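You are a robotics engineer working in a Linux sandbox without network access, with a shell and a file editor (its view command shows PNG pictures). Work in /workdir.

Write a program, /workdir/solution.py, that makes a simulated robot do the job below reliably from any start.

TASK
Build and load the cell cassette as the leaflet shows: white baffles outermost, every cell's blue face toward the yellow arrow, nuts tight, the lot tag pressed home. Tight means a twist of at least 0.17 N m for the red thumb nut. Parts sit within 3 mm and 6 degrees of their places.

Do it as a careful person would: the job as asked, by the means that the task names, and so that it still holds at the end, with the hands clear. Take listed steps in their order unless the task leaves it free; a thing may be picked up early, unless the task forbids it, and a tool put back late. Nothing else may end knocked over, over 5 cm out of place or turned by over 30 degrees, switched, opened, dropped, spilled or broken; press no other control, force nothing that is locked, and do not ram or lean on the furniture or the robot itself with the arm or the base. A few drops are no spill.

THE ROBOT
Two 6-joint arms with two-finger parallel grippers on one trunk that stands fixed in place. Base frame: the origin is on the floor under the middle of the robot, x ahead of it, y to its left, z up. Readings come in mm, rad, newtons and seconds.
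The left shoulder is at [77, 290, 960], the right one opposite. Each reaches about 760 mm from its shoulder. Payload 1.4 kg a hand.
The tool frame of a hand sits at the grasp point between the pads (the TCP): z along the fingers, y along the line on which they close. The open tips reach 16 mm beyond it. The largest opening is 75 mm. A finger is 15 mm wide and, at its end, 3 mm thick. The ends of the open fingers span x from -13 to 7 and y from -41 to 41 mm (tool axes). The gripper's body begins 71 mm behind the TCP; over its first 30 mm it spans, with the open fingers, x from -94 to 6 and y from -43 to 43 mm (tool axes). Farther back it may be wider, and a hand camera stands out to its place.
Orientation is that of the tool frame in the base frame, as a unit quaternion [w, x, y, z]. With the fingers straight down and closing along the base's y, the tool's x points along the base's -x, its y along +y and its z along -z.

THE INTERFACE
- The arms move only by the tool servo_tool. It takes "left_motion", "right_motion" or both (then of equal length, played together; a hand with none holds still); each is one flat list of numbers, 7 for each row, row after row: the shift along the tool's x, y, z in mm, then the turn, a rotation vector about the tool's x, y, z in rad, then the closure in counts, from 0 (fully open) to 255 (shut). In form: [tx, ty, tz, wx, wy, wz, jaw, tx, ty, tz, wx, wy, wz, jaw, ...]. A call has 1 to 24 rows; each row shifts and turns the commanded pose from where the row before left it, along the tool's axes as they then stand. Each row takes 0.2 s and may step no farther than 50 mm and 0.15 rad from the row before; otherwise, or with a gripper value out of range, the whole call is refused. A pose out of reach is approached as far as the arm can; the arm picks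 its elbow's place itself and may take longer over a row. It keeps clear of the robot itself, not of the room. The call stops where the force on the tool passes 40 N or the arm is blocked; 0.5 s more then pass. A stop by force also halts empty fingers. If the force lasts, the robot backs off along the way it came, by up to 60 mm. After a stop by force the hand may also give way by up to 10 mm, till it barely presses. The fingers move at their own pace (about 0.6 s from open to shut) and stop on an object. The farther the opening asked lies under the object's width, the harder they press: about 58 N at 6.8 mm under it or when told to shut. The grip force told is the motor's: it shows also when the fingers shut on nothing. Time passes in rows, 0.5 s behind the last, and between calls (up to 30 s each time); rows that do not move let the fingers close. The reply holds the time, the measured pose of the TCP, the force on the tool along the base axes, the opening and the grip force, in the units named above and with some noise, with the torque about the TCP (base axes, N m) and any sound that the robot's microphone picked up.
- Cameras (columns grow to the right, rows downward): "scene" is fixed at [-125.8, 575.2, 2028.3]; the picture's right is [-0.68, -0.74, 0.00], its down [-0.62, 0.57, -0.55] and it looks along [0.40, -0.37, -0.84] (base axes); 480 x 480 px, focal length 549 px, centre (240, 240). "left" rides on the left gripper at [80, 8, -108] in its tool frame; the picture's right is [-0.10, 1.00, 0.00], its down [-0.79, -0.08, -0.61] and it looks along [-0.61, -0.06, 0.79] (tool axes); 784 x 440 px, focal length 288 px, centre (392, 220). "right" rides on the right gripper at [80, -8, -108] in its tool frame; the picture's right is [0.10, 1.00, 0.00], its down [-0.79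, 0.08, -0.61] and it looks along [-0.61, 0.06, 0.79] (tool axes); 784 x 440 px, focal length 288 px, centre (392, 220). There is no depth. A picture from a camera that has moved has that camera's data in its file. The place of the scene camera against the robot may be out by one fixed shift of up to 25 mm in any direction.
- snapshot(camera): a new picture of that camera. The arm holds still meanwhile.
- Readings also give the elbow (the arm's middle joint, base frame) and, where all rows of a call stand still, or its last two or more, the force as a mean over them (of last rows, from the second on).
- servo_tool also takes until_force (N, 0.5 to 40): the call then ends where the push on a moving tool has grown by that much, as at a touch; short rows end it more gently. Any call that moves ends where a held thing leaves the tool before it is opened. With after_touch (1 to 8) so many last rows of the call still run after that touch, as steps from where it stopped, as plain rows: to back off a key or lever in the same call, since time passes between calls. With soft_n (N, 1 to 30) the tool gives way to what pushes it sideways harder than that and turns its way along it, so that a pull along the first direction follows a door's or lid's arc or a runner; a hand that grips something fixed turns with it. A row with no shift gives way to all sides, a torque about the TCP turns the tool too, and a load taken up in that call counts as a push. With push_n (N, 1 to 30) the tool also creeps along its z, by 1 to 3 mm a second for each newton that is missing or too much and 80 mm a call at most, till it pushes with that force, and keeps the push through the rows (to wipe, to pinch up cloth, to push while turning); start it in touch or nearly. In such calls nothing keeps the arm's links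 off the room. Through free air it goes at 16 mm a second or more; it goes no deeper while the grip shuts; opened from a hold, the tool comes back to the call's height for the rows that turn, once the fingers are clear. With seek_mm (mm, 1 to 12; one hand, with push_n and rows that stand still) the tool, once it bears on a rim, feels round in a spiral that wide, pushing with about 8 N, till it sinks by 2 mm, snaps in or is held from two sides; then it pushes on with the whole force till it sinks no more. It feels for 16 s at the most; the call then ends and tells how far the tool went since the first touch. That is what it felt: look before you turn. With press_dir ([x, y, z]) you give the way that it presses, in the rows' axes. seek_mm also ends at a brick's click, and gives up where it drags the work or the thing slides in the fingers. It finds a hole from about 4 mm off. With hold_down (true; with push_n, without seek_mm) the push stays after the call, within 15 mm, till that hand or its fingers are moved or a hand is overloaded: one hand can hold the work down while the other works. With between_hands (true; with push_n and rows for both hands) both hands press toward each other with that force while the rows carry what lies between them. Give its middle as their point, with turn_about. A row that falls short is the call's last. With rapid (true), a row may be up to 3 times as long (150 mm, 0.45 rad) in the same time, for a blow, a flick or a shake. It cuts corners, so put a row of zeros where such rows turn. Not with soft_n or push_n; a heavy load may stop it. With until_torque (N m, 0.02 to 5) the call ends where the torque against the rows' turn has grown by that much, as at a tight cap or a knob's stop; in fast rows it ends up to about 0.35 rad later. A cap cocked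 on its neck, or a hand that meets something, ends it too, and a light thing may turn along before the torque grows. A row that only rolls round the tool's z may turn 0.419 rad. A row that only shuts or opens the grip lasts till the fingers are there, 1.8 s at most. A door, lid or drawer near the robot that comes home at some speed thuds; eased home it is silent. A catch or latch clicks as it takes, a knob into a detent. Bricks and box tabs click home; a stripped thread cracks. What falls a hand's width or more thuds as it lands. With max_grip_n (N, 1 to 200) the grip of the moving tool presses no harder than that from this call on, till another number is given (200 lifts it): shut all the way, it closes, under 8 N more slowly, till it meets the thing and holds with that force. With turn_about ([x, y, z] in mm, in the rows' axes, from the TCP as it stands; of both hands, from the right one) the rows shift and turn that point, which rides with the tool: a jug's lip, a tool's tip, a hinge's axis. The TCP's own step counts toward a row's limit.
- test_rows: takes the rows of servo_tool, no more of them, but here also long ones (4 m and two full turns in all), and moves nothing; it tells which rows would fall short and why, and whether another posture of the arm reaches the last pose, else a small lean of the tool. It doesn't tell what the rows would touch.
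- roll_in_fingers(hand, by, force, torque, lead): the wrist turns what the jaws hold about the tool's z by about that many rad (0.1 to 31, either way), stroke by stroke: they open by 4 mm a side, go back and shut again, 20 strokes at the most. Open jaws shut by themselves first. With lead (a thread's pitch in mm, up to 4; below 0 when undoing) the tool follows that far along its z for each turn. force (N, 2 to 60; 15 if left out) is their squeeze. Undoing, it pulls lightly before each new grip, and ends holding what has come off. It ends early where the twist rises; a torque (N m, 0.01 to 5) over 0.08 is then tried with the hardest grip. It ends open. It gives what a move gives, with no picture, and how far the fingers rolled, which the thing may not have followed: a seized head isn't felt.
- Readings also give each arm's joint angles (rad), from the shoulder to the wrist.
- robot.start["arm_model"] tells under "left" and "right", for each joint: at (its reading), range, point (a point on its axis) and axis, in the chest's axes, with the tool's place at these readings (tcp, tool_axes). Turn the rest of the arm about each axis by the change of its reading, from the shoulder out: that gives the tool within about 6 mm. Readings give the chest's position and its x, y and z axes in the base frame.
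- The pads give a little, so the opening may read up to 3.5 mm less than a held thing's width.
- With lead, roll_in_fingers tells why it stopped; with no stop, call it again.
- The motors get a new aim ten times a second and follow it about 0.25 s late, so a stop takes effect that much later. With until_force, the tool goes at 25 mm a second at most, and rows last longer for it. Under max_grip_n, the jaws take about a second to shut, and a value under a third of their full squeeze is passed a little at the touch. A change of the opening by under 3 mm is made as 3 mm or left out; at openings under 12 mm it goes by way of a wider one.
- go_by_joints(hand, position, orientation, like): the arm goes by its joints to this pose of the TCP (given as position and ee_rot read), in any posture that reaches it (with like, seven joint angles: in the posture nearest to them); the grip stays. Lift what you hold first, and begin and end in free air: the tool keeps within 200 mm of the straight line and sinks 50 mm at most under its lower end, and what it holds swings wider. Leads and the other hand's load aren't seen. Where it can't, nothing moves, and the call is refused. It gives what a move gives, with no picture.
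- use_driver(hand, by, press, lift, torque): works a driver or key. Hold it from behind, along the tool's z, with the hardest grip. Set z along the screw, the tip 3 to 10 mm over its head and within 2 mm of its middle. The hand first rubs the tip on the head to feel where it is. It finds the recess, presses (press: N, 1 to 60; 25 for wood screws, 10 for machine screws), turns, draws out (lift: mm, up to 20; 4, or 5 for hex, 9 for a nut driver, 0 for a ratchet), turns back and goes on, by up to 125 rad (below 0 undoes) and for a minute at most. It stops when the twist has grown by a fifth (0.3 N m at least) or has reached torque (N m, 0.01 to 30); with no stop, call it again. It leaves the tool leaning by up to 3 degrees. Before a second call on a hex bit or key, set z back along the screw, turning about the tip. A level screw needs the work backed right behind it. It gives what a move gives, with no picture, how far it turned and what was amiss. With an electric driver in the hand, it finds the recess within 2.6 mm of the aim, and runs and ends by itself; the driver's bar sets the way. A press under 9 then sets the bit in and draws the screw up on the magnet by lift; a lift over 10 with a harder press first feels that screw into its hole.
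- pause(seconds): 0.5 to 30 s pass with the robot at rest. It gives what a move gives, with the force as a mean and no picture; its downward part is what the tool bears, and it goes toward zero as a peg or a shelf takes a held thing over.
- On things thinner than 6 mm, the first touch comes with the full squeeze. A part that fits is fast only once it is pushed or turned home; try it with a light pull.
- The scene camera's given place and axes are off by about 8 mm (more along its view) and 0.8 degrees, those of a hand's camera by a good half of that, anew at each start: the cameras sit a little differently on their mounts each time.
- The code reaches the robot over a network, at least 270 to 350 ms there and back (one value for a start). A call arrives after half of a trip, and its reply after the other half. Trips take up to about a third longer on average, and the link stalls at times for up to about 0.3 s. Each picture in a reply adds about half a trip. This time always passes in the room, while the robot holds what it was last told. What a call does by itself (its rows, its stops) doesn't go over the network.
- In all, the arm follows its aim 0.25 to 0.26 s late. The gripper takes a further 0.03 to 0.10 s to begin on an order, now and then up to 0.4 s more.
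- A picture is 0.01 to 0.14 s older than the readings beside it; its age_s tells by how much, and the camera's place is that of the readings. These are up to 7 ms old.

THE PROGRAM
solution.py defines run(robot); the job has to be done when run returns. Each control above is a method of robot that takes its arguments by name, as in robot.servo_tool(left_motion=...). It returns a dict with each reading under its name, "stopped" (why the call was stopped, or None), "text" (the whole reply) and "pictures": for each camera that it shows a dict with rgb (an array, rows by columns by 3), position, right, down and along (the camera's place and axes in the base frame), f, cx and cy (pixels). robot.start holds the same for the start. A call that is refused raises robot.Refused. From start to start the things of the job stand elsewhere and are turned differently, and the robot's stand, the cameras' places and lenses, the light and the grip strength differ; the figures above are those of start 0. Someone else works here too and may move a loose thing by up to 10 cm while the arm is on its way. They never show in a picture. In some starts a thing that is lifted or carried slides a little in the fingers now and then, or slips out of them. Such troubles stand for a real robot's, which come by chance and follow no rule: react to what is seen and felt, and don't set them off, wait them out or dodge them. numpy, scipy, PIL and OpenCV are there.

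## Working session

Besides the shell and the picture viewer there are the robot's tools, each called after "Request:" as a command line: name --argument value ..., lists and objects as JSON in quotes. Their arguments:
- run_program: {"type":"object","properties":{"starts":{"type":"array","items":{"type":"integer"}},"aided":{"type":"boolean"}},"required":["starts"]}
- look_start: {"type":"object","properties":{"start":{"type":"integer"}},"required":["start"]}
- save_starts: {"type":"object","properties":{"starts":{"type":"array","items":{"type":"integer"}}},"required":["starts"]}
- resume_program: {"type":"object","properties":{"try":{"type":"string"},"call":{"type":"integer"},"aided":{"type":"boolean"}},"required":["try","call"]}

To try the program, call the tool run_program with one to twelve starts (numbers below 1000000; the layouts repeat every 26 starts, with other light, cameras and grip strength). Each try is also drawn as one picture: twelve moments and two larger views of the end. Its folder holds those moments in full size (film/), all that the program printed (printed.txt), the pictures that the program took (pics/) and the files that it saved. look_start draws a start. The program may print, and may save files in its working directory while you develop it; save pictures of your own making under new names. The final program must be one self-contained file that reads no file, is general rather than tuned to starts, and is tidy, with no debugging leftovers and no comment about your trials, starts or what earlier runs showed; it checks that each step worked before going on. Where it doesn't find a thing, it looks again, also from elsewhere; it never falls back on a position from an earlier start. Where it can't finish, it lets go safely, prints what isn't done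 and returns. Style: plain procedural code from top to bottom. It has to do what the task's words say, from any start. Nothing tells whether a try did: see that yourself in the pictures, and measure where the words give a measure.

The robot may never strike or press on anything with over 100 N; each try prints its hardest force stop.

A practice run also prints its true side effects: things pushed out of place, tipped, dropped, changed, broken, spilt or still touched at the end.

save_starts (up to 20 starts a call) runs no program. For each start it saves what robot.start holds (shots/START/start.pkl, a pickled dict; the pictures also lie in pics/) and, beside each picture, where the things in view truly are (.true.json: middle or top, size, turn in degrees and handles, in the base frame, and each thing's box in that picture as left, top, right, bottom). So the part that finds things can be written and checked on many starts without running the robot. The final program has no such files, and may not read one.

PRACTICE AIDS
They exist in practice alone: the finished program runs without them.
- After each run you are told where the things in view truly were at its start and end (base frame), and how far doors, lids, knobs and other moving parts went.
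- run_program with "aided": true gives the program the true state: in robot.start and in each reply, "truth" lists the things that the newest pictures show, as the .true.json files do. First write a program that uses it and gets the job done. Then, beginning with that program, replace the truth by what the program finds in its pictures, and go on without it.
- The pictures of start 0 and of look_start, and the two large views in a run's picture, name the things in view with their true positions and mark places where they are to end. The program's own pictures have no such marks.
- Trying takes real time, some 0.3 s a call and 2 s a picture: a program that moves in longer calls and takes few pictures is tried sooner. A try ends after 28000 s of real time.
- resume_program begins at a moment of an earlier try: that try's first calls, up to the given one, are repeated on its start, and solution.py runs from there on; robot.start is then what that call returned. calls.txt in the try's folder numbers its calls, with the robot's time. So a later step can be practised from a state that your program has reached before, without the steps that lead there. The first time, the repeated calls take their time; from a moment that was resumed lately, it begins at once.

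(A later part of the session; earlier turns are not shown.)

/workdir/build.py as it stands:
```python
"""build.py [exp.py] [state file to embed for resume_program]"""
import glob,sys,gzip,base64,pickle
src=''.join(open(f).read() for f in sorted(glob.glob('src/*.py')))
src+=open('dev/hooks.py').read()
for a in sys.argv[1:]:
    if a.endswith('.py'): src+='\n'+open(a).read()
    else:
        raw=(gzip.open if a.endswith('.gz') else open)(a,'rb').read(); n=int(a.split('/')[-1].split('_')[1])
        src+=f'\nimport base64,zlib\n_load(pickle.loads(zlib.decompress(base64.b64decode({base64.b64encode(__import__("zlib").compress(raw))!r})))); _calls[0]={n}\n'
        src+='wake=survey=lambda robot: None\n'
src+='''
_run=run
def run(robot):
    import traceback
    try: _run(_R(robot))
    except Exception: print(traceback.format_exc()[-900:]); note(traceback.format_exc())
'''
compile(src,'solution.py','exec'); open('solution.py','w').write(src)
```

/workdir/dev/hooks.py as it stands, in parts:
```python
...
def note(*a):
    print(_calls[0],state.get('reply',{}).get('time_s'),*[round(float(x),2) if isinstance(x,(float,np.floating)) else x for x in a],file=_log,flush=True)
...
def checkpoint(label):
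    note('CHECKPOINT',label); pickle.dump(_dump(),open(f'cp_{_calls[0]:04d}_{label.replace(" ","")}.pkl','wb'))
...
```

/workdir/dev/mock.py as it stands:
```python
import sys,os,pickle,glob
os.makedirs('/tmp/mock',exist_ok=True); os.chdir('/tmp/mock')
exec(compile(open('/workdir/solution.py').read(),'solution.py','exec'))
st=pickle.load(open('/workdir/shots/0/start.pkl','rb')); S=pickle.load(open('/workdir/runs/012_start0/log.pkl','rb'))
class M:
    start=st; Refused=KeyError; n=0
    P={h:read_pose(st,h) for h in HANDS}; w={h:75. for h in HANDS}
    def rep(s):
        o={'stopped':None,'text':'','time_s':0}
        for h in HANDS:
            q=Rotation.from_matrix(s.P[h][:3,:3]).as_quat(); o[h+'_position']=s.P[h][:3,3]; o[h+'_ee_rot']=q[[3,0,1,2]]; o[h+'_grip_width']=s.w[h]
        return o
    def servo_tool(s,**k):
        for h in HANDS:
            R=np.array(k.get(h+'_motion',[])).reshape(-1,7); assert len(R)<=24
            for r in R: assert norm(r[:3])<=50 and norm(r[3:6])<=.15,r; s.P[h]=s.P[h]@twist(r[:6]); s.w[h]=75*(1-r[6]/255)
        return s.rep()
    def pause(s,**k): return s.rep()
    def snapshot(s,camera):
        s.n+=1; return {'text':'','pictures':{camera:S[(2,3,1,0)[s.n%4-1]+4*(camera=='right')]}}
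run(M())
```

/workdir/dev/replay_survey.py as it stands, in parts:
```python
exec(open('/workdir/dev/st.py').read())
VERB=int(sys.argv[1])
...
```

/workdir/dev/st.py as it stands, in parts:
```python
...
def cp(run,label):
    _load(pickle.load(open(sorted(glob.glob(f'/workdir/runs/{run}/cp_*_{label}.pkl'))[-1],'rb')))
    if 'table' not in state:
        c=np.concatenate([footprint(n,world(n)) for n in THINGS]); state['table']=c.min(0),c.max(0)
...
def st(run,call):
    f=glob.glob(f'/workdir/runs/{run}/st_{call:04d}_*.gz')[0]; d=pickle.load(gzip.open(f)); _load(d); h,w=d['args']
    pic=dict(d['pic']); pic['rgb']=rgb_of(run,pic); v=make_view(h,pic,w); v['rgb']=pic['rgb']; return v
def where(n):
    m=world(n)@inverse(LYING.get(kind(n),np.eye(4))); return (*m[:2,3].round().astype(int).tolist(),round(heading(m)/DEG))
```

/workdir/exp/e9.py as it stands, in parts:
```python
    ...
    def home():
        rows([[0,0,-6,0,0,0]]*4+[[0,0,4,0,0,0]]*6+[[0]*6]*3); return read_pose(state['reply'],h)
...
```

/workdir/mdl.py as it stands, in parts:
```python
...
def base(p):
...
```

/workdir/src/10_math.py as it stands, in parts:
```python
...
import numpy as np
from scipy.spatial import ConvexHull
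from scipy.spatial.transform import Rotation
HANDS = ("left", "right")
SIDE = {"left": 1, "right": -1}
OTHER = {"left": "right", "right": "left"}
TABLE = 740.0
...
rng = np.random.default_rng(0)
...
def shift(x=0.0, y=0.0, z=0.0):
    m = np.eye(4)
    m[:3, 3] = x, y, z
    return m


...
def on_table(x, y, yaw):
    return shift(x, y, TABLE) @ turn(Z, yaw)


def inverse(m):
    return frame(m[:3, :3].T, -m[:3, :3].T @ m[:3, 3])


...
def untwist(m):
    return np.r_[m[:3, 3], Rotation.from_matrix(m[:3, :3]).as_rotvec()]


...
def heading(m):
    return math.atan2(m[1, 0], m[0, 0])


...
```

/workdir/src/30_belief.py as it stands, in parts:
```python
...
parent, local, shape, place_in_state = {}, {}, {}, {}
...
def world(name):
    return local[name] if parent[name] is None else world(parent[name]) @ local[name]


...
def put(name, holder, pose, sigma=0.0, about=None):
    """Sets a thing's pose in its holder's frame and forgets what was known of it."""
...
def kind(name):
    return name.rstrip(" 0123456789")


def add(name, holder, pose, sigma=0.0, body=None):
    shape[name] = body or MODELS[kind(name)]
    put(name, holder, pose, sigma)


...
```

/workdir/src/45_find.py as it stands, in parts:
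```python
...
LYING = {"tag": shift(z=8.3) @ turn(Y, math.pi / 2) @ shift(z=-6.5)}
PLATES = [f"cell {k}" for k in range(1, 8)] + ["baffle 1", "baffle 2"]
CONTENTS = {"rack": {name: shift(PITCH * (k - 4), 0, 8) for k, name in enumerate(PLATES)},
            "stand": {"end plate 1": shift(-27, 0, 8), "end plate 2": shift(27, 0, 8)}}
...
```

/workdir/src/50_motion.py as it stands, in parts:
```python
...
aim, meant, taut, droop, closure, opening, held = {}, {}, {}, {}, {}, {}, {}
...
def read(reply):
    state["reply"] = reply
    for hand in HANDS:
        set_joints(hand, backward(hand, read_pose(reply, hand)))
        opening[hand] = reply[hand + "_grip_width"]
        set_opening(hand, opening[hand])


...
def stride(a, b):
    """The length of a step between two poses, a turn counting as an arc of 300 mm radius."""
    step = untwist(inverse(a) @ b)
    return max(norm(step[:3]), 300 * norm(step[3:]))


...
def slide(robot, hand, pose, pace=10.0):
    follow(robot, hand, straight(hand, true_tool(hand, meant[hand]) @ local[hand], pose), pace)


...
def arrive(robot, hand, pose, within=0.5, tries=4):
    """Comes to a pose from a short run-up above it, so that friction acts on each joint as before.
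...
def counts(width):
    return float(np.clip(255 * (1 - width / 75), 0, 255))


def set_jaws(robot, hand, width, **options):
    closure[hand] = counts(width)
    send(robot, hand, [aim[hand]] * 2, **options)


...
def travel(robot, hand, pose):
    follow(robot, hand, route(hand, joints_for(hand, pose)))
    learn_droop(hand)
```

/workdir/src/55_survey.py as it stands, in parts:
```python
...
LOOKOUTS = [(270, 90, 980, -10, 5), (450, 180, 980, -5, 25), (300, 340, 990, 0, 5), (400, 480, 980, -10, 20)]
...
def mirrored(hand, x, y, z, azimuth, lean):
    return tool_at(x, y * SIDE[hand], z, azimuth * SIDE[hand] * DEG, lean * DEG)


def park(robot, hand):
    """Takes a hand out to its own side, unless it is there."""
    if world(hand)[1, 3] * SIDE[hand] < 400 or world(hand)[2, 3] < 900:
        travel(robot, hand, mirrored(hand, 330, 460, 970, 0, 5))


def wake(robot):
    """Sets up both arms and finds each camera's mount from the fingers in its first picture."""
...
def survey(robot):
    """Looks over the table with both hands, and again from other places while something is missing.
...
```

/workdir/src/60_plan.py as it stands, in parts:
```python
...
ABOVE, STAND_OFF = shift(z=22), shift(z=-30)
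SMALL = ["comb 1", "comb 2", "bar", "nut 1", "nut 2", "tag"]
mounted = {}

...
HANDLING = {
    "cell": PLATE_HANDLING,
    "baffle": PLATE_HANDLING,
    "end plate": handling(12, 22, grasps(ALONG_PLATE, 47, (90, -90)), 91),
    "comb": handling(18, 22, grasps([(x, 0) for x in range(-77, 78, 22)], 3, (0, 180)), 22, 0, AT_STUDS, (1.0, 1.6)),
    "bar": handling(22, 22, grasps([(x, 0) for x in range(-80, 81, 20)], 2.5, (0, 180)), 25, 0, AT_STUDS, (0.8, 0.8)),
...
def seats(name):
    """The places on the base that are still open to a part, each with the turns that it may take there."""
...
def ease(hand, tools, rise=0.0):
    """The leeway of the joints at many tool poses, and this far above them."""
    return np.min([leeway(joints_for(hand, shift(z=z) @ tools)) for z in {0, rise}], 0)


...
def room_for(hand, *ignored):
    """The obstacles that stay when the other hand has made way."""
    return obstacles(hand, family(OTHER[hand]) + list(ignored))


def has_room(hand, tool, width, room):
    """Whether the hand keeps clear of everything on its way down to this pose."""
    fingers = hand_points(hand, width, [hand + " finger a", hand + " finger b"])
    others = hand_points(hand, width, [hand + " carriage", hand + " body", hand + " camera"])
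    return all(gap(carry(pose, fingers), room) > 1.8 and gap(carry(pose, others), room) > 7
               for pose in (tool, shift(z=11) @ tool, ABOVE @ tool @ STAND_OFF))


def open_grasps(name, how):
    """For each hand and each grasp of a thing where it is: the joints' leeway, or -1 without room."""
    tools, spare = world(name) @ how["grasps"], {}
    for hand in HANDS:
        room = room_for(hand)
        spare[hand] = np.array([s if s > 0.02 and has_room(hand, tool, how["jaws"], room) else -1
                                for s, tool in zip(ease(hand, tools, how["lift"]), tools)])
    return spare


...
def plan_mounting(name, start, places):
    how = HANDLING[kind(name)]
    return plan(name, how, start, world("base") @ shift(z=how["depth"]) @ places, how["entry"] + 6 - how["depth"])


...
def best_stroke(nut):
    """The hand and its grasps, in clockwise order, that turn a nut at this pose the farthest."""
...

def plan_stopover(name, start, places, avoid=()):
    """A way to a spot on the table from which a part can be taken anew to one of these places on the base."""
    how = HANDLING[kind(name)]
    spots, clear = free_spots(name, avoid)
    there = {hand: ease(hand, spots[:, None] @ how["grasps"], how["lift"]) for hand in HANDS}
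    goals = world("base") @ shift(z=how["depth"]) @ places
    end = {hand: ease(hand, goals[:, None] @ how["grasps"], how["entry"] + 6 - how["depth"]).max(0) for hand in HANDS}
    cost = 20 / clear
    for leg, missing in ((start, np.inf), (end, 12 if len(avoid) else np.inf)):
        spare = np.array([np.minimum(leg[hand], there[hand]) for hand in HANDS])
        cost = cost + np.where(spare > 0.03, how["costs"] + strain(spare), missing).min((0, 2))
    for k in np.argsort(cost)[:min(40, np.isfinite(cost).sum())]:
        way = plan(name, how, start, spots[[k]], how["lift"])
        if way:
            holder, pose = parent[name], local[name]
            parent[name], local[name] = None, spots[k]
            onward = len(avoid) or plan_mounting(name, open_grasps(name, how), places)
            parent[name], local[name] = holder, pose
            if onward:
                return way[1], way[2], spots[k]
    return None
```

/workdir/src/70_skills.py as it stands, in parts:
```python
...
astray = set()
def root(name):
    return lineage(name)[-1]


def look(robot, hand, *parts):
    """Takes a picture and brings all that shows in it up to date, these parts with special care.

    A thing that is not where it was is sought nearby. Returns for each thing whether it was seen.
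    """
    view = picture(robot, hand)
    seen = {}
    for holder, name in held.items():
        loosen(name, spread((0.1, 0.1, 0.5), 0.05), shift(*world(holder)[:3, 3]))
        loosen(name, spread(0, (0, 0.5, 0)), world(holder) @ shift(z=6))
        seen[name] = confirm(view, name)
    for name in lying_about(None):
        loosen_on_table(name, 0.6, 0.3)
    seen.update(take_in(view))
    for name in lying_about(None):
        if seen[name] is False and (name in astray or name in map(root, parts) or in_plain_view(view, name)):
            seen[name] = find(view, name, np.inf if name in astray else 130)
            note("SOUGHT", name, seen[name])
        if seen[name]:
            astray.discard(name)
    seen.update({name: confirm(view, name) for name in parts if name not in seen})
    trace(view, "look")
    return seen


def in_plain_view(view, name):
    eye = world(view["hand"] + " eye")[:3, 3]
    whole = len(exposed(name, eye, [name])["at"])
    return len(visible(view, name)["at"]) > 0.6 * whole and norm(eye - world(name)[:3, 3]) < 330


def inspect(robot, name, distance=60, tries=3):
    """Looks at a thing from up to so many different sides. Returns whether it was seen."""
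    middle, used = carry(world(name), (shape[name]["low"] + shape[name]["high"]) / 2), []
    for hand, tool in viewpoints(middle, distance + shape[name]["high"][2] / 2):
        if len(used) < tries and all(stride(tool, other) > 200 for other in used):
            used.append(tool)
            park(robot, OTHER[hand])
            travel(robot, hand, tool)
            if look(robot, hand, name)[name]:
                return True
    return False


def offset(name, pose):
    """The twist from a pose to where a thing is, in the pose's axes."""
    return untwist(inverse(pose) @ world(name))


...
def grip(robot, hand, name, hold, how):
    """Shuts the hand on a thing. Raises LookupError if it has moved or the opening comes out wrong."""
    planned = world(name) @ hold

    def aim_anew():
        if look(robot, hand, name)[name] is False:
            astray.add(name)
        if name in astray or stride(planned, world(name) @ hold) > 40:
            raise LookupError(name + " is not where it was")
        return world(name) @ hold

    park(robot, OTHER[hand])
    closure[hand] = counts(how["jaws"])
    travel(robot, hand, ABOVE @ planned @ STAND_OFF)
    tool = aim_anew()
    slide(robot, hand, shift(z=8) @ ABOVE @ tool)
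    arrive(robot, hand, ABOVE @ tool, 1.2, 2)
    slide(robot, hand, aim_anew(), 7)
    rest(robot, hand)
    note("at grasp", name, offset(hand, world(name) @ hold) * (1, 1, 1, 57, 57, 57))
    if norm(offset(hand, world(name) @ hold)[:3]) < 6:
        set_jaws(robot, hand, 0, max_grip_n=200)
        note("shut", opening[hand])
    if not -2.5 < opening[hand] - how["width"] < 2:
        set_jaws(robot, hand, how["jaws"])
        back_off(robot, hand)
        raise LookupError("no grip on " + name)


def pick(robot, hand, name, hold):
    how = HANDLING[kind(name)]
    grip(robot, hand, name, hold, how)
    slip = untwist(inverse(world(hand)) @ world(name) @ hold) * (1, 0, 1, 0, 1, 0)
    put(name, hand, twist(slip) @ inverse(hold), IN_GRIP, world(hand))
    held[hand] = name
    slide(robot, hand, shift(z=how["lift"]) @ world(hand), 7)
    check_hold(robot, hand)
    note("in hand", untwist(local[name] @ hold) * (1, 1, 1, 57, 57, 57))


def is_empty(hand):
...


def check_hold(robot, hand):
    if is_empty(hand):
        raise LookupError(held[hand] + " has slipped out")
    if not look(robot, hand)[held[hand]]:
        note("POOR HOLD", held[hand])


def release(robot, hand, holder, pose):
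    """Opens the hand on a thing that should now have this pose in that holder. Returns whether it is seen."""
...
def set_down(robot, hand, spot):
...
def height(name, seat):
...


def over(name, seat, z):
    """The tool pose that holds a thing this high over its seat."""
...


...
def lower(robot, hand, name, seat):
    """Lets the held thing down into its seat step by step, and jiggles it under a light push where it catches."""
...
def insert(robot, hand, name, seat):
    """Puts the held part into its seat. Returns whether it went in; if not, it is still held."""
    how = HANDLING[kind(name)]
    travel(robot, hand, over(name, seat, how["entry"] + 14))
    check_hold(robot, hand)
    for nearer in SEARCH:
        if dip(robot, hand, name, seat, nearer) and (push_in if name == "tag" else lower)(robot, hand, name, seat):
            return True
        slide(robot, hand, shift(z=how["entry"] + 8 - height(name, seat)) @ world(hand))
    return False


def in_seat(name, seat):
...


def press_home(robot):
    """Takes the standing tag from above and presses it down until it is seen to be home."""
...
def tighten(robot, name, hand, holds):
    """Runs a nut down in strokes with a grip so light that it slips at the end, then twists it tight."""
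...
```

View /workdir/v/top0.png

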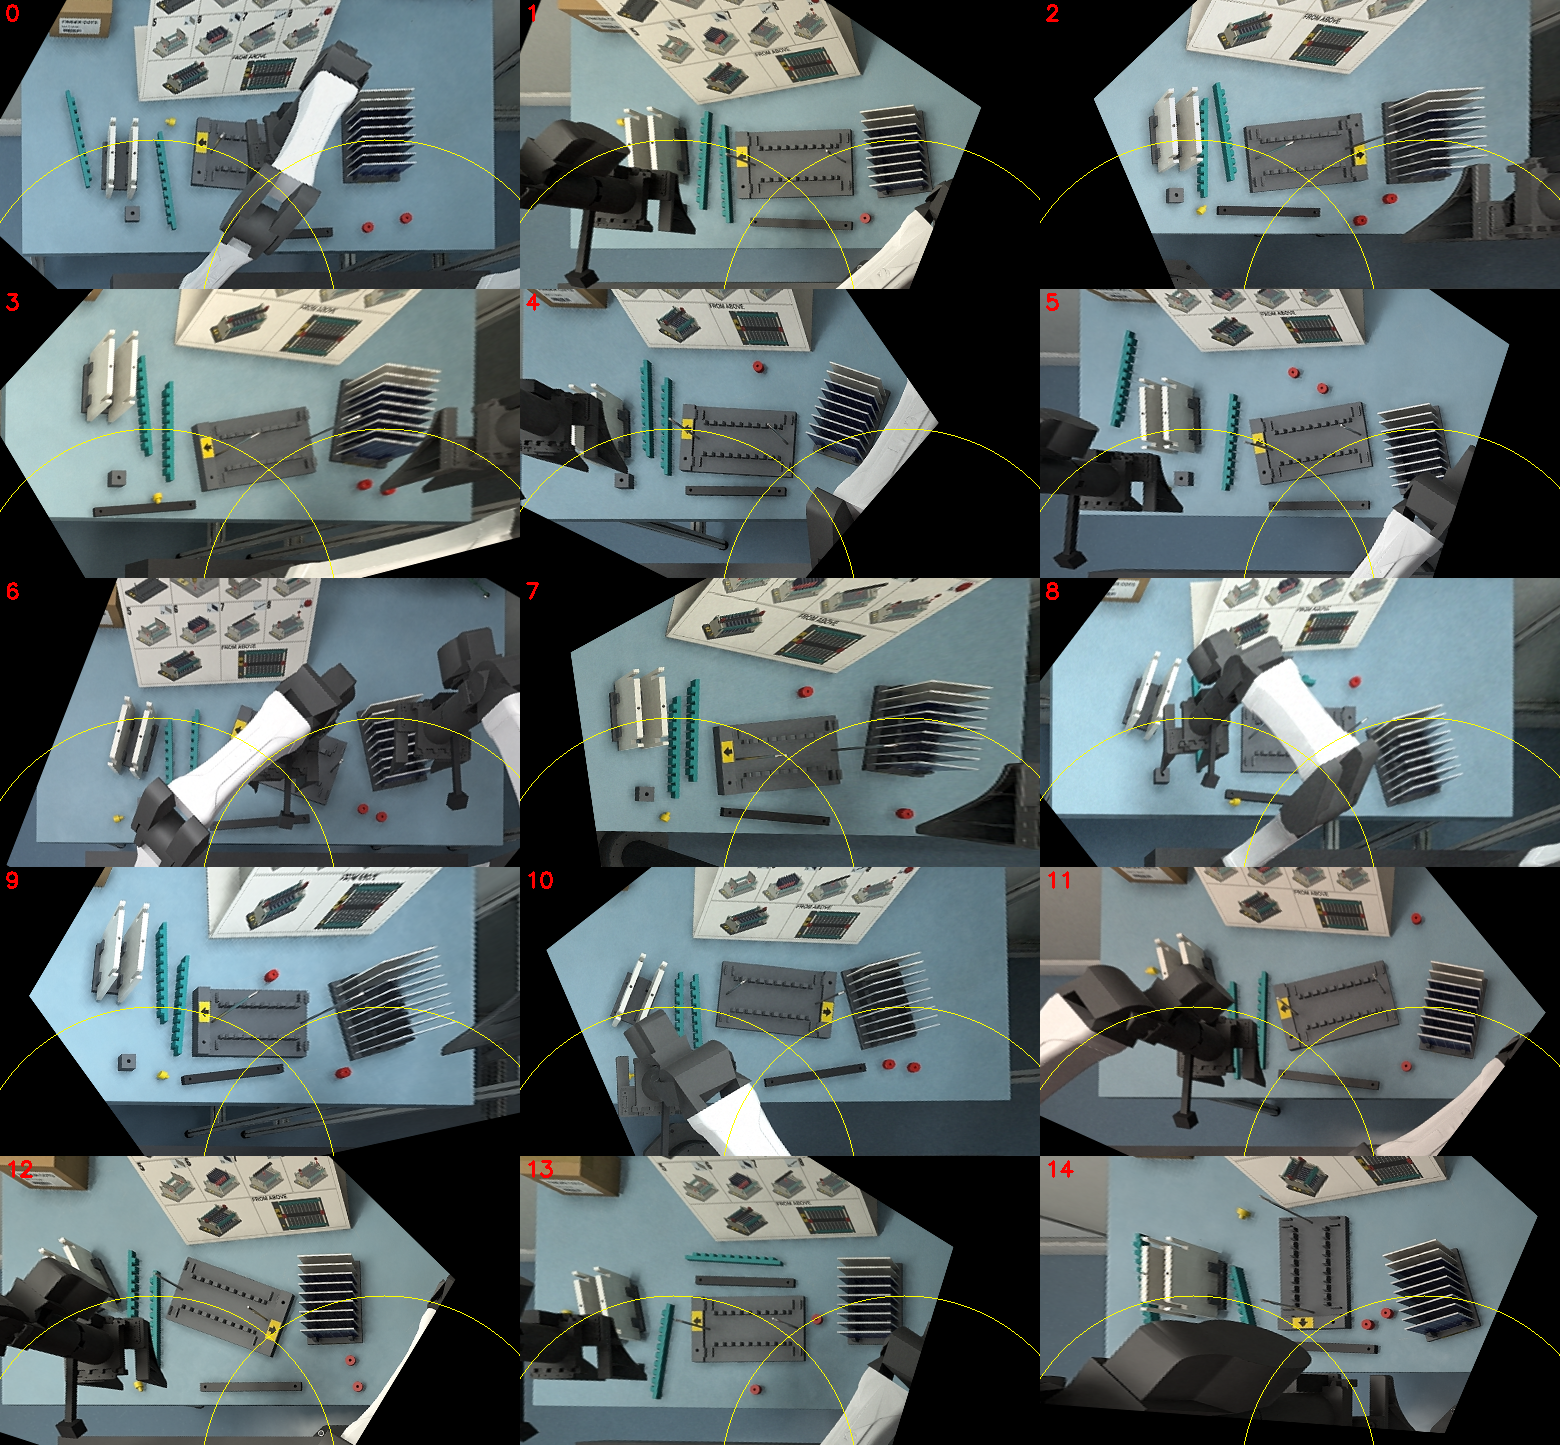

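View /workdir/v/top1.png

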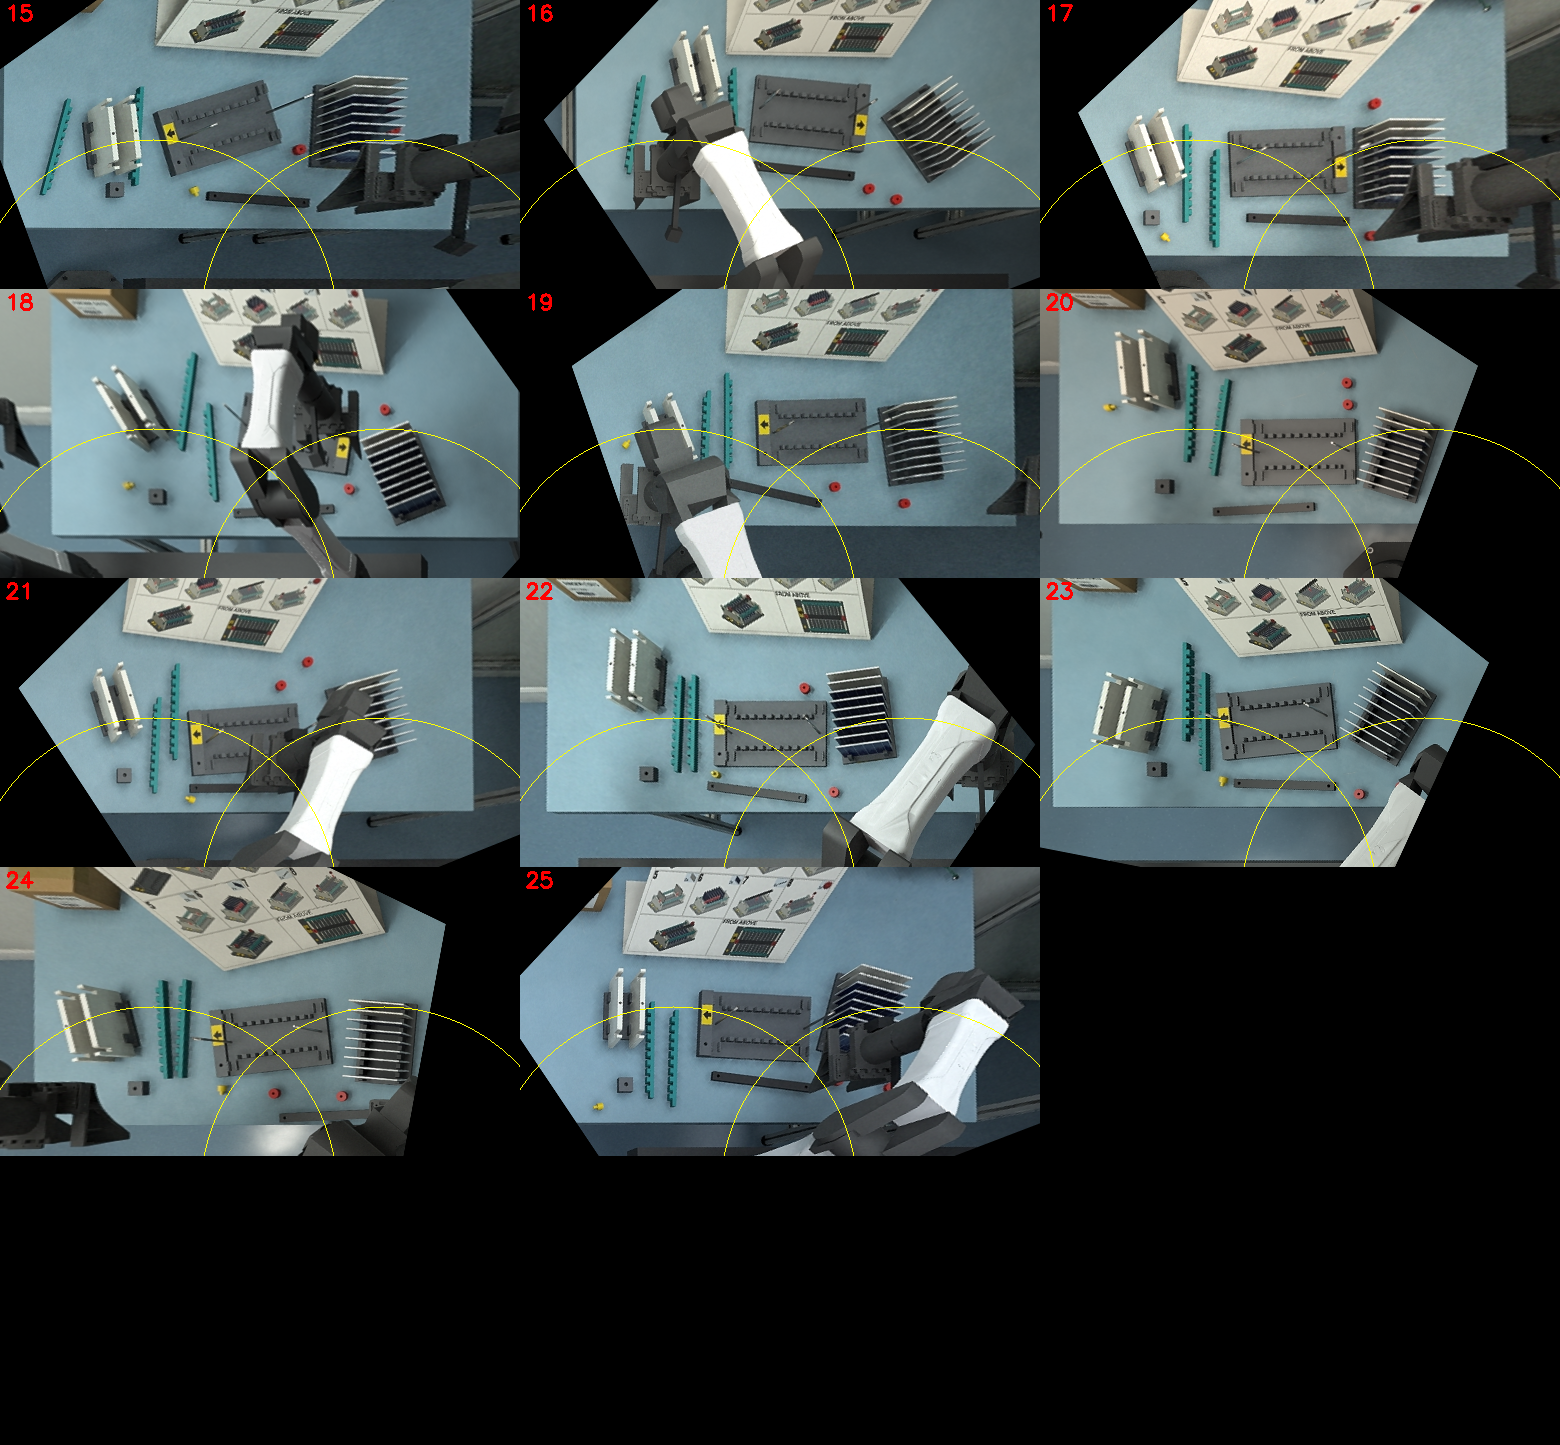

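View /workdir/start0/pics/000_scene.png

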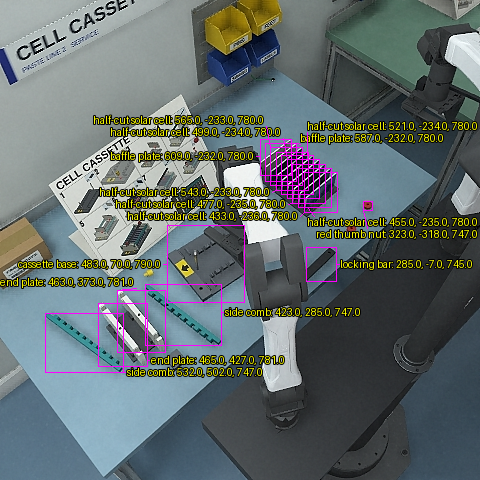

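```bash
cd /workdir && cat > src/80_job.py <<'EOF'


# ---------------------------------------------------------------- the job

STEPS = [["tag"], ["end plate 1", "end plate 2"], ["comb 1", "comb 2"], PLATES[7:], PLATES[:7], ["bar"], ["nut 1", "nut 2"]]
done = set()


def choose(names):
    """The part to mount next, with its hand, grasp and seat, so that the others keep good ways too."""
    places, ways = seats(names[0]), []
    for name in names:
        start = open_grasps(name, HANDLING[kind(name)])
        ways.append([plan_mounting(name, start, turns) for turns in places])
    cost = np.array([[way[0] if way else 1000 for way in row] for row in ways])
    i, j = min(zip(*linear_sum_assignment(cost)), key=lambda pair: cost[pair])
    note("choose", names[i], j, cost.min(1), cost.min(0))
    return ways[i][j] and (names[i], *ways[i][j][1:3], places[j][ways[i][j][3]])


def put_away(robot, hand):
    """Puts a held part back into the slot that it came from, or down on the table."""
    name = held[hand]
    if name in home:
        holder, pose = home[name]
        travel(robot, hand, shift(z=45) @ world(holder) @ pose @ inverse(local[name]))
        for z in (30, 26):
            check_hold(robot, hand, holder)
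            arrive(robot, hand, shift(z=z) @ world(holder) @ pose @ inverse(local[name]), 0.8, 3)
        lower(robot, hand, name, inverse(world("base")) @ world(holder) @ pose)
        release(robot, hand, holder, pose)
    else:
        way = plan_stopover(name, seats(name), onward=False)
        set_down(robot, hand, way[2] if way else on_table(*world(name)[:2, 3], heading(world(name))))


def transfer(robot, name, hand, hold, seat):
    """Takes a part to its seat, and counts it as mounted once it is seen there."""
    if hand not in held:
        pick(robot, hand, name, hold)
    if not insert(robot, hand, name, seat):
        put_away(robot, hand)
    elif release(robot, hand, "base", shift(z=height(name, seat)) @ seat) and in_seat(name, seat):
        mounted[name] = seat


def fasten(robot, name):
    """Presses the tag home or tightens a nut. Returns whether the part is finished."""
    if name == "tag":
        return press_home(robot)
    if kind(name) == "nut":
        hand, holds = best_stroke(world("base") @ mounted[name])
        return bool(hand) and tighten(robot, name, hand, holds)
    return True


def seek(robot, name):
    """Looks for a thing that has gone, first round its last place and then all over the table."""
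    inspect(robot, name, 130, 2)
    for hand, lookout in itertools.product(sorted(HANDS, key=lambda h: -SIDE[h] * world(name)[1, 3]), LOOKOUTS):
        if name in astray:
            park(robot, OTHER[hand])
            travel(robot, hand, mirrored(hand, *lookout + rng.uniform(-1, 1, 5) * (30, 70, 15, 25, 8)))
            look(robot, hand)


def recover(robot):
    """After a mishap: gives up what has slipped out, opens hands that carry nothing, and lifts the low ones."""
    for hand in HANDS:
        if hand in held and is_empty(hand):
            name = held.pop(hand)
            put(name, None, on_table(*world(name)[:2, 3], 0) @ LYING.get(kind(name), np.eye(4)))
            astray.add(name)
        if world(hand)[2, 3] < TABLE + (190 if hand in held else 110):
            if hand not in held and closure[hand] == counts(0):
                set_jaws(robot, hand, opening[hand] + 14)
            rise = max([z for z in range(10, 101, 10) if ease(hand, shift(z=z) @ world(hand)) > 0], default=10)
            slide(robot, hand, shift(z=rise) @ world(hand))


def advance(robot, todo):
    """Does the next piece of work on the parts that a step of the leaflet still needs."""
    lost = astray & {"base", *map(root, todo)}
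    seated = [name for name in todo if name in mounted]
    if lost:
        seek(robot, lost.pop())
    elif seated and not held:
        if fasten(robot, seated[0]):
            done.add(seated[0])
    else:
        if todo == ["tag"] and not held:
            examine(robot, "tag")
        way = choose(list(held.values()) or todo)
        if way:
            transfer(robot, *way)
        elif held:
            put_away(robot, next(iter(held)))
        else:
            make_way(robot, todo)


def work(robot):
    wake(robot)
    survey(robot)
    checkpoint("survey")
    for step in STEPS:
        for _ in range(4 * len(step) + 8):
            todo = [name for name in step if name not in done]
            if not todo:
                break
            try:
                advance(robot, todo)
            except LookupError as trouble:
                print("Trying again:", trouble)
                note("TROUBLE", trouble)
                recover(robot)
            checkpoint(todo[0])
        if not done.issuperset(step):
            raise RuntimeError("too many attempts")


def run(robot):
    try:
        work(robot)
    except (RuntimeError, LookupError) as trouble:
        print("Giving up:", trouble)
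    for hand in list(held):
        put_away(robot, hand)
    for hand in HANDS:
        park(robot, hand)
    missing = [name for step in STEPS for name in step if name not in done]
    print("Not done: " + ", ".join(missing) if missing else "The cassette is built and loaded.")
EOF
cat > src/75_arrange.py <<'EOF'


# ---------------------------------------------------------------- making room and bringing things into reach

def make_way(robot, todo):
    for name in todo:
        way = name in SMALL and plan_stopover(name, seats(name))
        if way:
            pick(robot, way[0], name, way[1])
            return set_down(robot, way[0], way[2])
    raise RuntimeError("no way to mount " + todo[0])
EOF
python - <<'EOF'
import re
def sub(f,a,b,n=1):
    s=open(f).read(); assert s.count(a)>=1,(f,a); open(f,'w').write(s.replace(a,b) if n==0 else s.replace(a,b,n))
sub('src/10_math.py','from scipy.spatial import ConvexHull','from scipy.optimize import linear_sum_assignment\nfrom scipy.spatial import ConvexHull')
sub('src/60_plan.py','mounted = {}','mounted, home = {}, {}')
sub('src/60_plan.py','''    """For each hand and each grasp of a thing where it is: the joints' leeway, or -1 without room."""
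    tools, spare = world(name) @ how["grasps"], {}
    for hand in HANDS:
        room = room_for(hand)
        spare[hand] = np.array([s if s > 0.02 and has_room(hand, tool, how["jaws"], room) else -1
                                for s, tool in zip(ease(hand, tools, how["lift"]), tools)])
    return spare
''','''    """For each hand and each grasp of a thing where it is: the joints' leeway, or -1 if it is not open."""
    tools = world(name) @ how["grasps"]
    spare = {hand: np.full(len(tools), -1.0) for hand in HANDS}
    if parent[name] in HANDS:
        spare[parent[name]][np.argmin([stride(tool, world(parent[name])) for tool in tools])] = 1
        return spare
    for hand in HANDS:
        room = room_for(hand)
        for k, s in enumerate(ease(hand, tools, lift(name, how))):
            if s > 0.02 and has_room(hand, tools[k], how["jaws"], room):
                spare[hand][k] = s
    return spare
''')
sub('src/60_plan.py','''def open_grasps(name, how):''','''def lift(name, how):
    """How far a thing must rise to come free."""
    return how["entry"] + 6 if parent[name] == "base" else how["lift"]


def open_grasps(name, how):''')
sub('src/60_plan.py','''def plan_stopover(name, start, places, avoid=()):
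    """A way to a spot on the table from which a part can be taken anew to one of these places on the base."""
    how = HANDLING[kind(name)]
''','''def plan_stopover(name, places, avoid=(), onward=True):
    """A way to a spot on the table from which a part can be taken anew to one of these places on the base.

    Without onward, such a spot is only preferred. Returns the hand, the grasp and the spot, or None.
    """
    how, places = HANDLING[kind(name)], places.reshape(-1, 4, 4)
    start = open_grasps(name, how)
''')
sub('src/60_plan.py','(end, 12 if len(avoid) else np.inf)','(end, np.inf if onward else 12)')
sub('src/60_plan.py','''            onward = len(avoid) or plan_mounting(name, open_grasps(name, how), places)
            parent[name], local[name] = holder, pose
            if onward:''','''            good = not onward or plan_mounting(name, open_grasps(name, how), places)
            parent[name], local[name] = holder, pose
            if good:''')
sub('src/70_skills.py','''    slip = untwist(inverse(world(hand)) @ world(name) @ hold) * (1, 0, 1, 0, 1, 0)
''','''    slip, rise = untwist(inverse(world(hand)) @ world(name) @ hold) * (1, 0, 1, 0, 1, 0), lift(name, how)
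    if parent[name] in CONTENTS:
        home[name] = parent[name], local[name]
''')
sub('src/70_skills.py','shift(z=how["lift"]) @ world(hand), 7)','shift(z=rise) @ world(hand), 7)')
sub('src/70_skills.py','''def check_hold(robot, hand):
    if is_empty(hand):
        raise LookupError(held[hand] + " has slipped out")
    if not look(robot, hand)[held[hand]]:
        note("POOR HOLD", held[hand])
''','''def check_hold(robot, hand, *goals):
    """Looks at what a hand holds. Raises LookupError if it is lost, or if where it should go has moved."""
    if is_empty(hand):
        raise LookupError(held[hand] + " has slipped out")
    before = [world(name) for name in goals]
    seen = look(robot, hand, *goals)
    note("POOR HOLD", held[hand]) if not seen[held[hand]] else 0
    for name, pose in zip(goals, before):
        expect(name, pose, seen[name])
''')
sub('src/70_skills.py','''        if look(robot, hand, name)[name] is False:
            astray.add(name)
        if name in astray or stride(planned, world(name) @ hold) > 40:
            raise LookupError(name + " is not where it was")
        return world(name) @ hold
''','''        expect(name, planned, look(robot, hand, name)[name])
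        return world(name) @ hold
''')
sub('src/70_skills.py','    planned = world(name) @ hold\n','    planned = world(name)\n')
sub('src/70_skills.py','ABOVE @ planned @ STAND_OFF','ABOVE @ planned @ hold @ STAND_OFF')
sub('src/70_skills.py','''def offset(name, pose):''','''def expect(name, pose, seen):
    """Raises LookupError unless a thing, if it shows, is about at this pose."""
    if seen is False:
        astray.add(root(name))
    if seen is False or stride(pose, world(name)) > 45:
        raise LookupError(name + " is not where it was")


def offset(name, pose):''')
sub('src/70_skills.py','''def inspect(robot, name, distance=60, tries=3):''','''def examine(robot, name):
    """Takes a close look at a thing on the table and works out afresh which way it points."""
    astray.add(name)
    inspect(robot, name)


def inspect(robot, name, distance=60, tries=3):''')
sub('src/70_skills.py','''        if seen[name] is False and (name in astray or name in map(root, parts) or in_plain_view(view, name)):
''','''        if name in astray or (seen[name] is False and (name in map(root, parts) or in_plain_view(view, name))):
''')
sub('src/70_skills.py','''    travel(robot, hand, over(name, seat, how["entry"] + 14))
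    check_hold(robot, hand)''','''    travel(robot, hand, over(name, seat, how["entry"] + 14))
    check_hold(robot, hand, "base")''')
EOF
python build.py && cat > /tmp/t1.py <<'EOF'
exec(open('/workdir/dev/st.py').read())
VERB=1
for k in (0,4,5,6,7,8,9,10,11,12,13,14):
    cp(f'015_start{k}','survey'); t=time.time(); out=[]
    for step in STEPS:
        todo=list(step)
        while todo:
            VERB=0; way=choose(todo)
            if not way:
                w=[plan_stopover(n,seats(n)) if n in SMALL else None for n in todo]
                out.append(f'{todo}:'+str([bool(x) for x in w]))
                way=(todo[0],0,0,seats(todo[0])[0,0])
            n=way[0]; put(n,'base',way[3]); mounted[n]=way[3]; todo.remove(n)
            if kind(n)=='nut':
                h,holds=best_stroke(world(n)); out.append(f'stroke {h} {0 if h is None else len(holds)}')
    print(k,round(time.time()-t),where('base'),where('rack'),out)
EOF
python /tmp/t1.py
```

```text
0 17 (484, 56, -96) (521, -236, 1) ["['baffle 2']:[False]", 'stroke right 29', 'stroke left 29']
4 12 (491, 113, -94) (542, -165, -19) ["['tag']:[False]", "['comb 2']:[True]", "['baffle 2']:[False]", "['cell 7']:[False]", 'stroke right 29', "['nut 2']:[False]", 'stroke left 29']
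5 19 (486, -21, -80) (468, -285, 11) ["['end plate 2']:[False]", "['comb 2']:[True]", 'stroke right 29', "['nut 1']:[False]", 'stroke left 29']
6 20 (412, -46, -110) (437, -312, 11) ['stroke right 29', 'stroke left 29']
7 19 (442, 87, -85) (499, -197, -7) ["['tag']:[True]", 'stroke right 29', 'stroke left 29']
8 19 (488, 30, 89) (434, -259, 16) ["['tag']:[False]", "['comb 2']:[False]", 'stroke left 29', 'stroke right 29']
9 12 (496, 36, -91) (523, -260, 16) ["['tag']:[True]", "['comb 1']:[True]", "['baffle 1', 'baffle 2']:[False, False]", "['baffle 2']:[False]", "['cell 1', 'cell 2', 'cell 3', 'cell 6', 'cell 7']:[False, False, False, False, False]", "['cell 2', 'cell 3', 'cell 6', 'cell 7']:[False, False, False, False]", "['cell 3', 'cell 6', 'cell 7']:[False, False, False]", "['cell 6', 'cell 7']:[False, False]", "['cell 7']:[False]", 'stroke right 29', "['nut 1']:[False]", 'stroke left 29']
10 15 (559, 67, 83) (544, -212, 14) ["['tag']:[False]", "['comb 2']:[False]", "['baffle 1', 'baffle 2']:[False, False]", "['baffle 2']:[False]", "['cell 6', 'cell 7']:[False, False]", "['cell 7']:[False]", 'stroke right 25', 'stroke left 26']
11 15 (534, -78, -76) (509, -363, -11) ["['tag']:[False]", "['end plate 2']:[False]", "['comb 2']:[True]", "['baffle 1', 'baffle 2']:[False, False]", "['baffle 2']:[False]", 'stroke right 27', "['nut 1']:[False]", 'stroke left 29']
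12 18 (499, 122, 71) (509, -155, 2) ["['tag']:[True]", "['comb 1']:[True]", "['baffle 2']:[False]", "['cell 6', 'cell 7']:[False, False]", "['cell 7']:[False]", 'stroke left 29', 'stroke left 29']
13 18 (451, 109, -89) (517, -204, 0) ["['tag']:[False]", "['comb 2']:[False]", "['baffle 1', 'baffle 2']:[False, False]", "['baffle 2']:[False]", 'stroke left 29', 'stroke left 29']
14 12 (609, -40, 2) (545, -366, 18) ["['tag']:[False]", "['end plate 2']:[False]", "['comb 1']:[True]", "['baffle 2']:[False]", "['cell 2', 'cell 3', 'cell 4', 'cell 5', 'cell 6', 'cell 7']:[False, False, False, False, False, False]", "['cell 3', 'cell 4', 'cell 5', 'cell 6', 'cell 7']:[False, False, False, False, False]", "['cell 4', 'cell 5', 'cell 6', 'cell 7']:[False, False, False, False]", "['cell 5', 'cell 6', 'cell 7']:[False, False, False]", "['cell 6', 'cell 7']:[False, False]", "['cell 7']:[False]", 'stroke right 29', "['nut 2']:[False]", 'stroke None 0']
```

```bash
cd /workdir && python dev/mock.py 2>&1 | tail -5
```

```text
Trying again: no grip on tag
Trying again: no grip on tag
Trying again: no grip on tag
Giving up: too many attempts
Not done: tag, end plate 1, end plate 2, comb 1, comb 2, baffle 1, baffle 2, cell 1, cell 2, cell 3, cell 4, cell 5, cell 6, cell 7, bar, nut 1, nut 2
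```

Request:
run_program --starts '[6,7]'

```text
start 6: the program ran to its end; ended at 124 s after 44 calls; force stops 0; side effects: none; picture: runs/024_start6/film.png
truly, at the start (base frame, mm): cassette base middle [419.0, -31.0, 790.0], turned -109.0 degrees; end plate middle [452.0, 371.0, 781.0], turned -104.0 degrees; side comb middle [408.0, 197.0, 747.0], turned -2.0 degrees; end plate middle [439.0, 318.0, 781.0], turned -104.0 degrees; side comb middle [383.0, 259.0, 747.0], turned 1.0 degrees; baffle plate middle [511.0, -294.0, 780.0], turned -78.0 degrees; half-cut solar cell middle [360.0, -327.0, 780.0], turned -78.0 degrees; half-cut solar cell middle [382.0, -323.0, 780.0], turned -78.0 degrees; half-cut solar cell middle [403.0, -318.0, 780.0], turned -78.0 degrees; half-cut solar cell middle [425.0, -313.0, 780.0], turned -78.0 degrees; half-cut solar cell middle [446.0, -308.0, 780.0], turned -78.0 degrees; half-cut solar cell middle [468.0, -304.0, 780.0], turned -78.0 degrees; half-cut solar cell middle [489.0, -299.0, 780.0], turned -78.0 degrees; baffle plate middle [532.0, -290.0, 780.0], turned -78.0 degrees; locking bar middle [249.0, 29.0, 745.0], turned -85.0 degrees; red thumb nut middle [284.0, -234.0, 747.0], turned 176.0 degrees
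truly, at the end (base frame, mm): cassette base middle [419.0, -31.0, 790.0], turned -109.0 degrees; end plate middle [452.0, 371.0, 781.0], turned -104.0 degrees; side comb middle [408.0, 197.0, 747.0], turned -2.0 degrees; end plate middle [439.0, 318.0, 781.0], turned -104.0 degrees; side comb middle [383.0, 259.0, 747.0], turned 1.0 degrees; baffle plate middle [511.0, -294.0, 780.0], turned -78.0 degrees; half-cut solar cell middle [360.0, -327.0, 780.0], turned -78.0 degrees; half-cut solar cell middle [382.0, -323.0, 780.0], turned -78.0 degrees; half-cut solar cell middle [403.0, -318.0, 780.0], turned -78.0 degrees; half-cut solar cell middle [425.0, -313.0, 780.0], turned -78.0 degrees; half-cut solar cell middle [446.0, -308.0, 780.0], turned -78.0 degrees; half-cut solar cell middle [468.0, -304.0, 780.0], turned -78.0 degrees; half-cut solar cell middle [489.0, -299.0, 780.0], turned -78.0 degrees; baffle plate middle [532.0, -290.0, 780.0], turned -78.0 degrees; locking bar middle [249.0, 29.0, 745.0], turned -85.0 degrees; red thumb nut middle [284.0, -234.0, 747.0], turned 176.0 degrees
Trying again: stopped in row 16 (left hand): the held thing left the tool; the commanded pose is now the measured one
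Giving up: no way to mount tag
Not done: tag, end plate 1, end plate 2, comb 1, comb 2, baffle 1, baffle 2, cell 1, cell 2, cell 3, cell 4, cell 5, cell 6, cell 7, bar, nut 1, nut 2

start 7: the program ran to its end; ended at 1227 s after 683 calls; force stops 0; side effects: none; picture: runs/024_start7/film.png
truly, at the start (base frame, mm): cassette base middle [439.0, 101.0, 790.0], turned -84.0 degrees; end plate middle [529.0, 486.0, 781.0], turned -85.0 degrees; side comb middle [495.0, 307.0, 747.0], turned 0.0 degrees; end plate middle [534.0, 432.0, 781.0], turned -85.0 degrees; side comb middle [454.0, 350.0, 747.0], turned 1.0 degrees; baffle plate middle [567.0, -202.0, 780.0], turned -96.0 degrees; half-cut solar cell middle [414.0, -185.0, 780.0], turned -96.0 degrees; half-cut solar cell middle [435.0, -187.0, 780.0], turned -96.0 degrees; half-cut solar cell middle [457.0, -190.0, 780.0], turned -96.0 degrees; half-cut solar cell middle [479.0, -192.0, 780.0], turned -96.0 degrees; half-cut solar cell middle [501.0, -195.0, 780.0], turned -96.0 degrees; half-cut solar cell middle [523.0, -197.0, 780.0], turned -96.0 degrees; half-cut solar cell middle [545.0, -200.0, 780.0], turned -96.0 degrees; baffle plate middle [588.0, -204.0, 780.0], turned -96.0 degrees; locking bar middle [289.0, 99.0, 745.0], turned -94.0 degrees; red thumb nut middle [301.0, -208.0, 747.0], turned -78.0 degrees
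truly, at the end (base frame, mm): cassette base middle [439.0, 101.0, 790.0], turned -84.0 degrees; end plate middle [529.0, 486.0, 781.0], turned -85.0 degrees; side comb middle [495.0, 307.0, 747.0], turned 0.0 degrees; end plate middle [534.0, 432.0, 781.0], turned -85.0 degrees; side comb middle [454.0, 350.0, 747.0], turned 1.0 degrees; baffle plate middle [567.0, -202.0, 780.0], turned -96.0 degrees; half-cut solar cell middle [414.0, -185.0, 780.0], turned -96.0 degrees; half-cut solar cell middle [435.0, -187.0, 780.0], turned -96.0 degrees; half-cut solar cell middle [457.0, -190.0, 780.0], turned -96.0 degrees; half-cut solar cell middle [479.0, -192.0, 780.0], turned -96.0 degrees; half-cut solar cell middle [501.0, -195.0, 780.0], turned -96.0 degrees; half-cut solar cell middle [523.0, -197.0, 780.0], turned -96.0 degrees; half-cut solar cell middle [545.0, -200.0, 780.0], turned -96.0 degrees; baffle plate middle [588.0, -204.0, 780.0], turned -96.0 degrees; locking bar middle [289.0, 99.0, 745.0], turned -94.0 degrees; red thumb nut middle [301.0, -208.0, 747.0], turned -78.0 degrees
Trying again: tag is not where it was
Giving up: too many attempts
Not done: tag, end plate 1, end plate 2, comb 1, comb 2, baffle 1, baffle 2, cell 1, cell 2, cell 3, cell 4, cell 5, cell 6, cell 7, bar, nut 1, nut 2
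```

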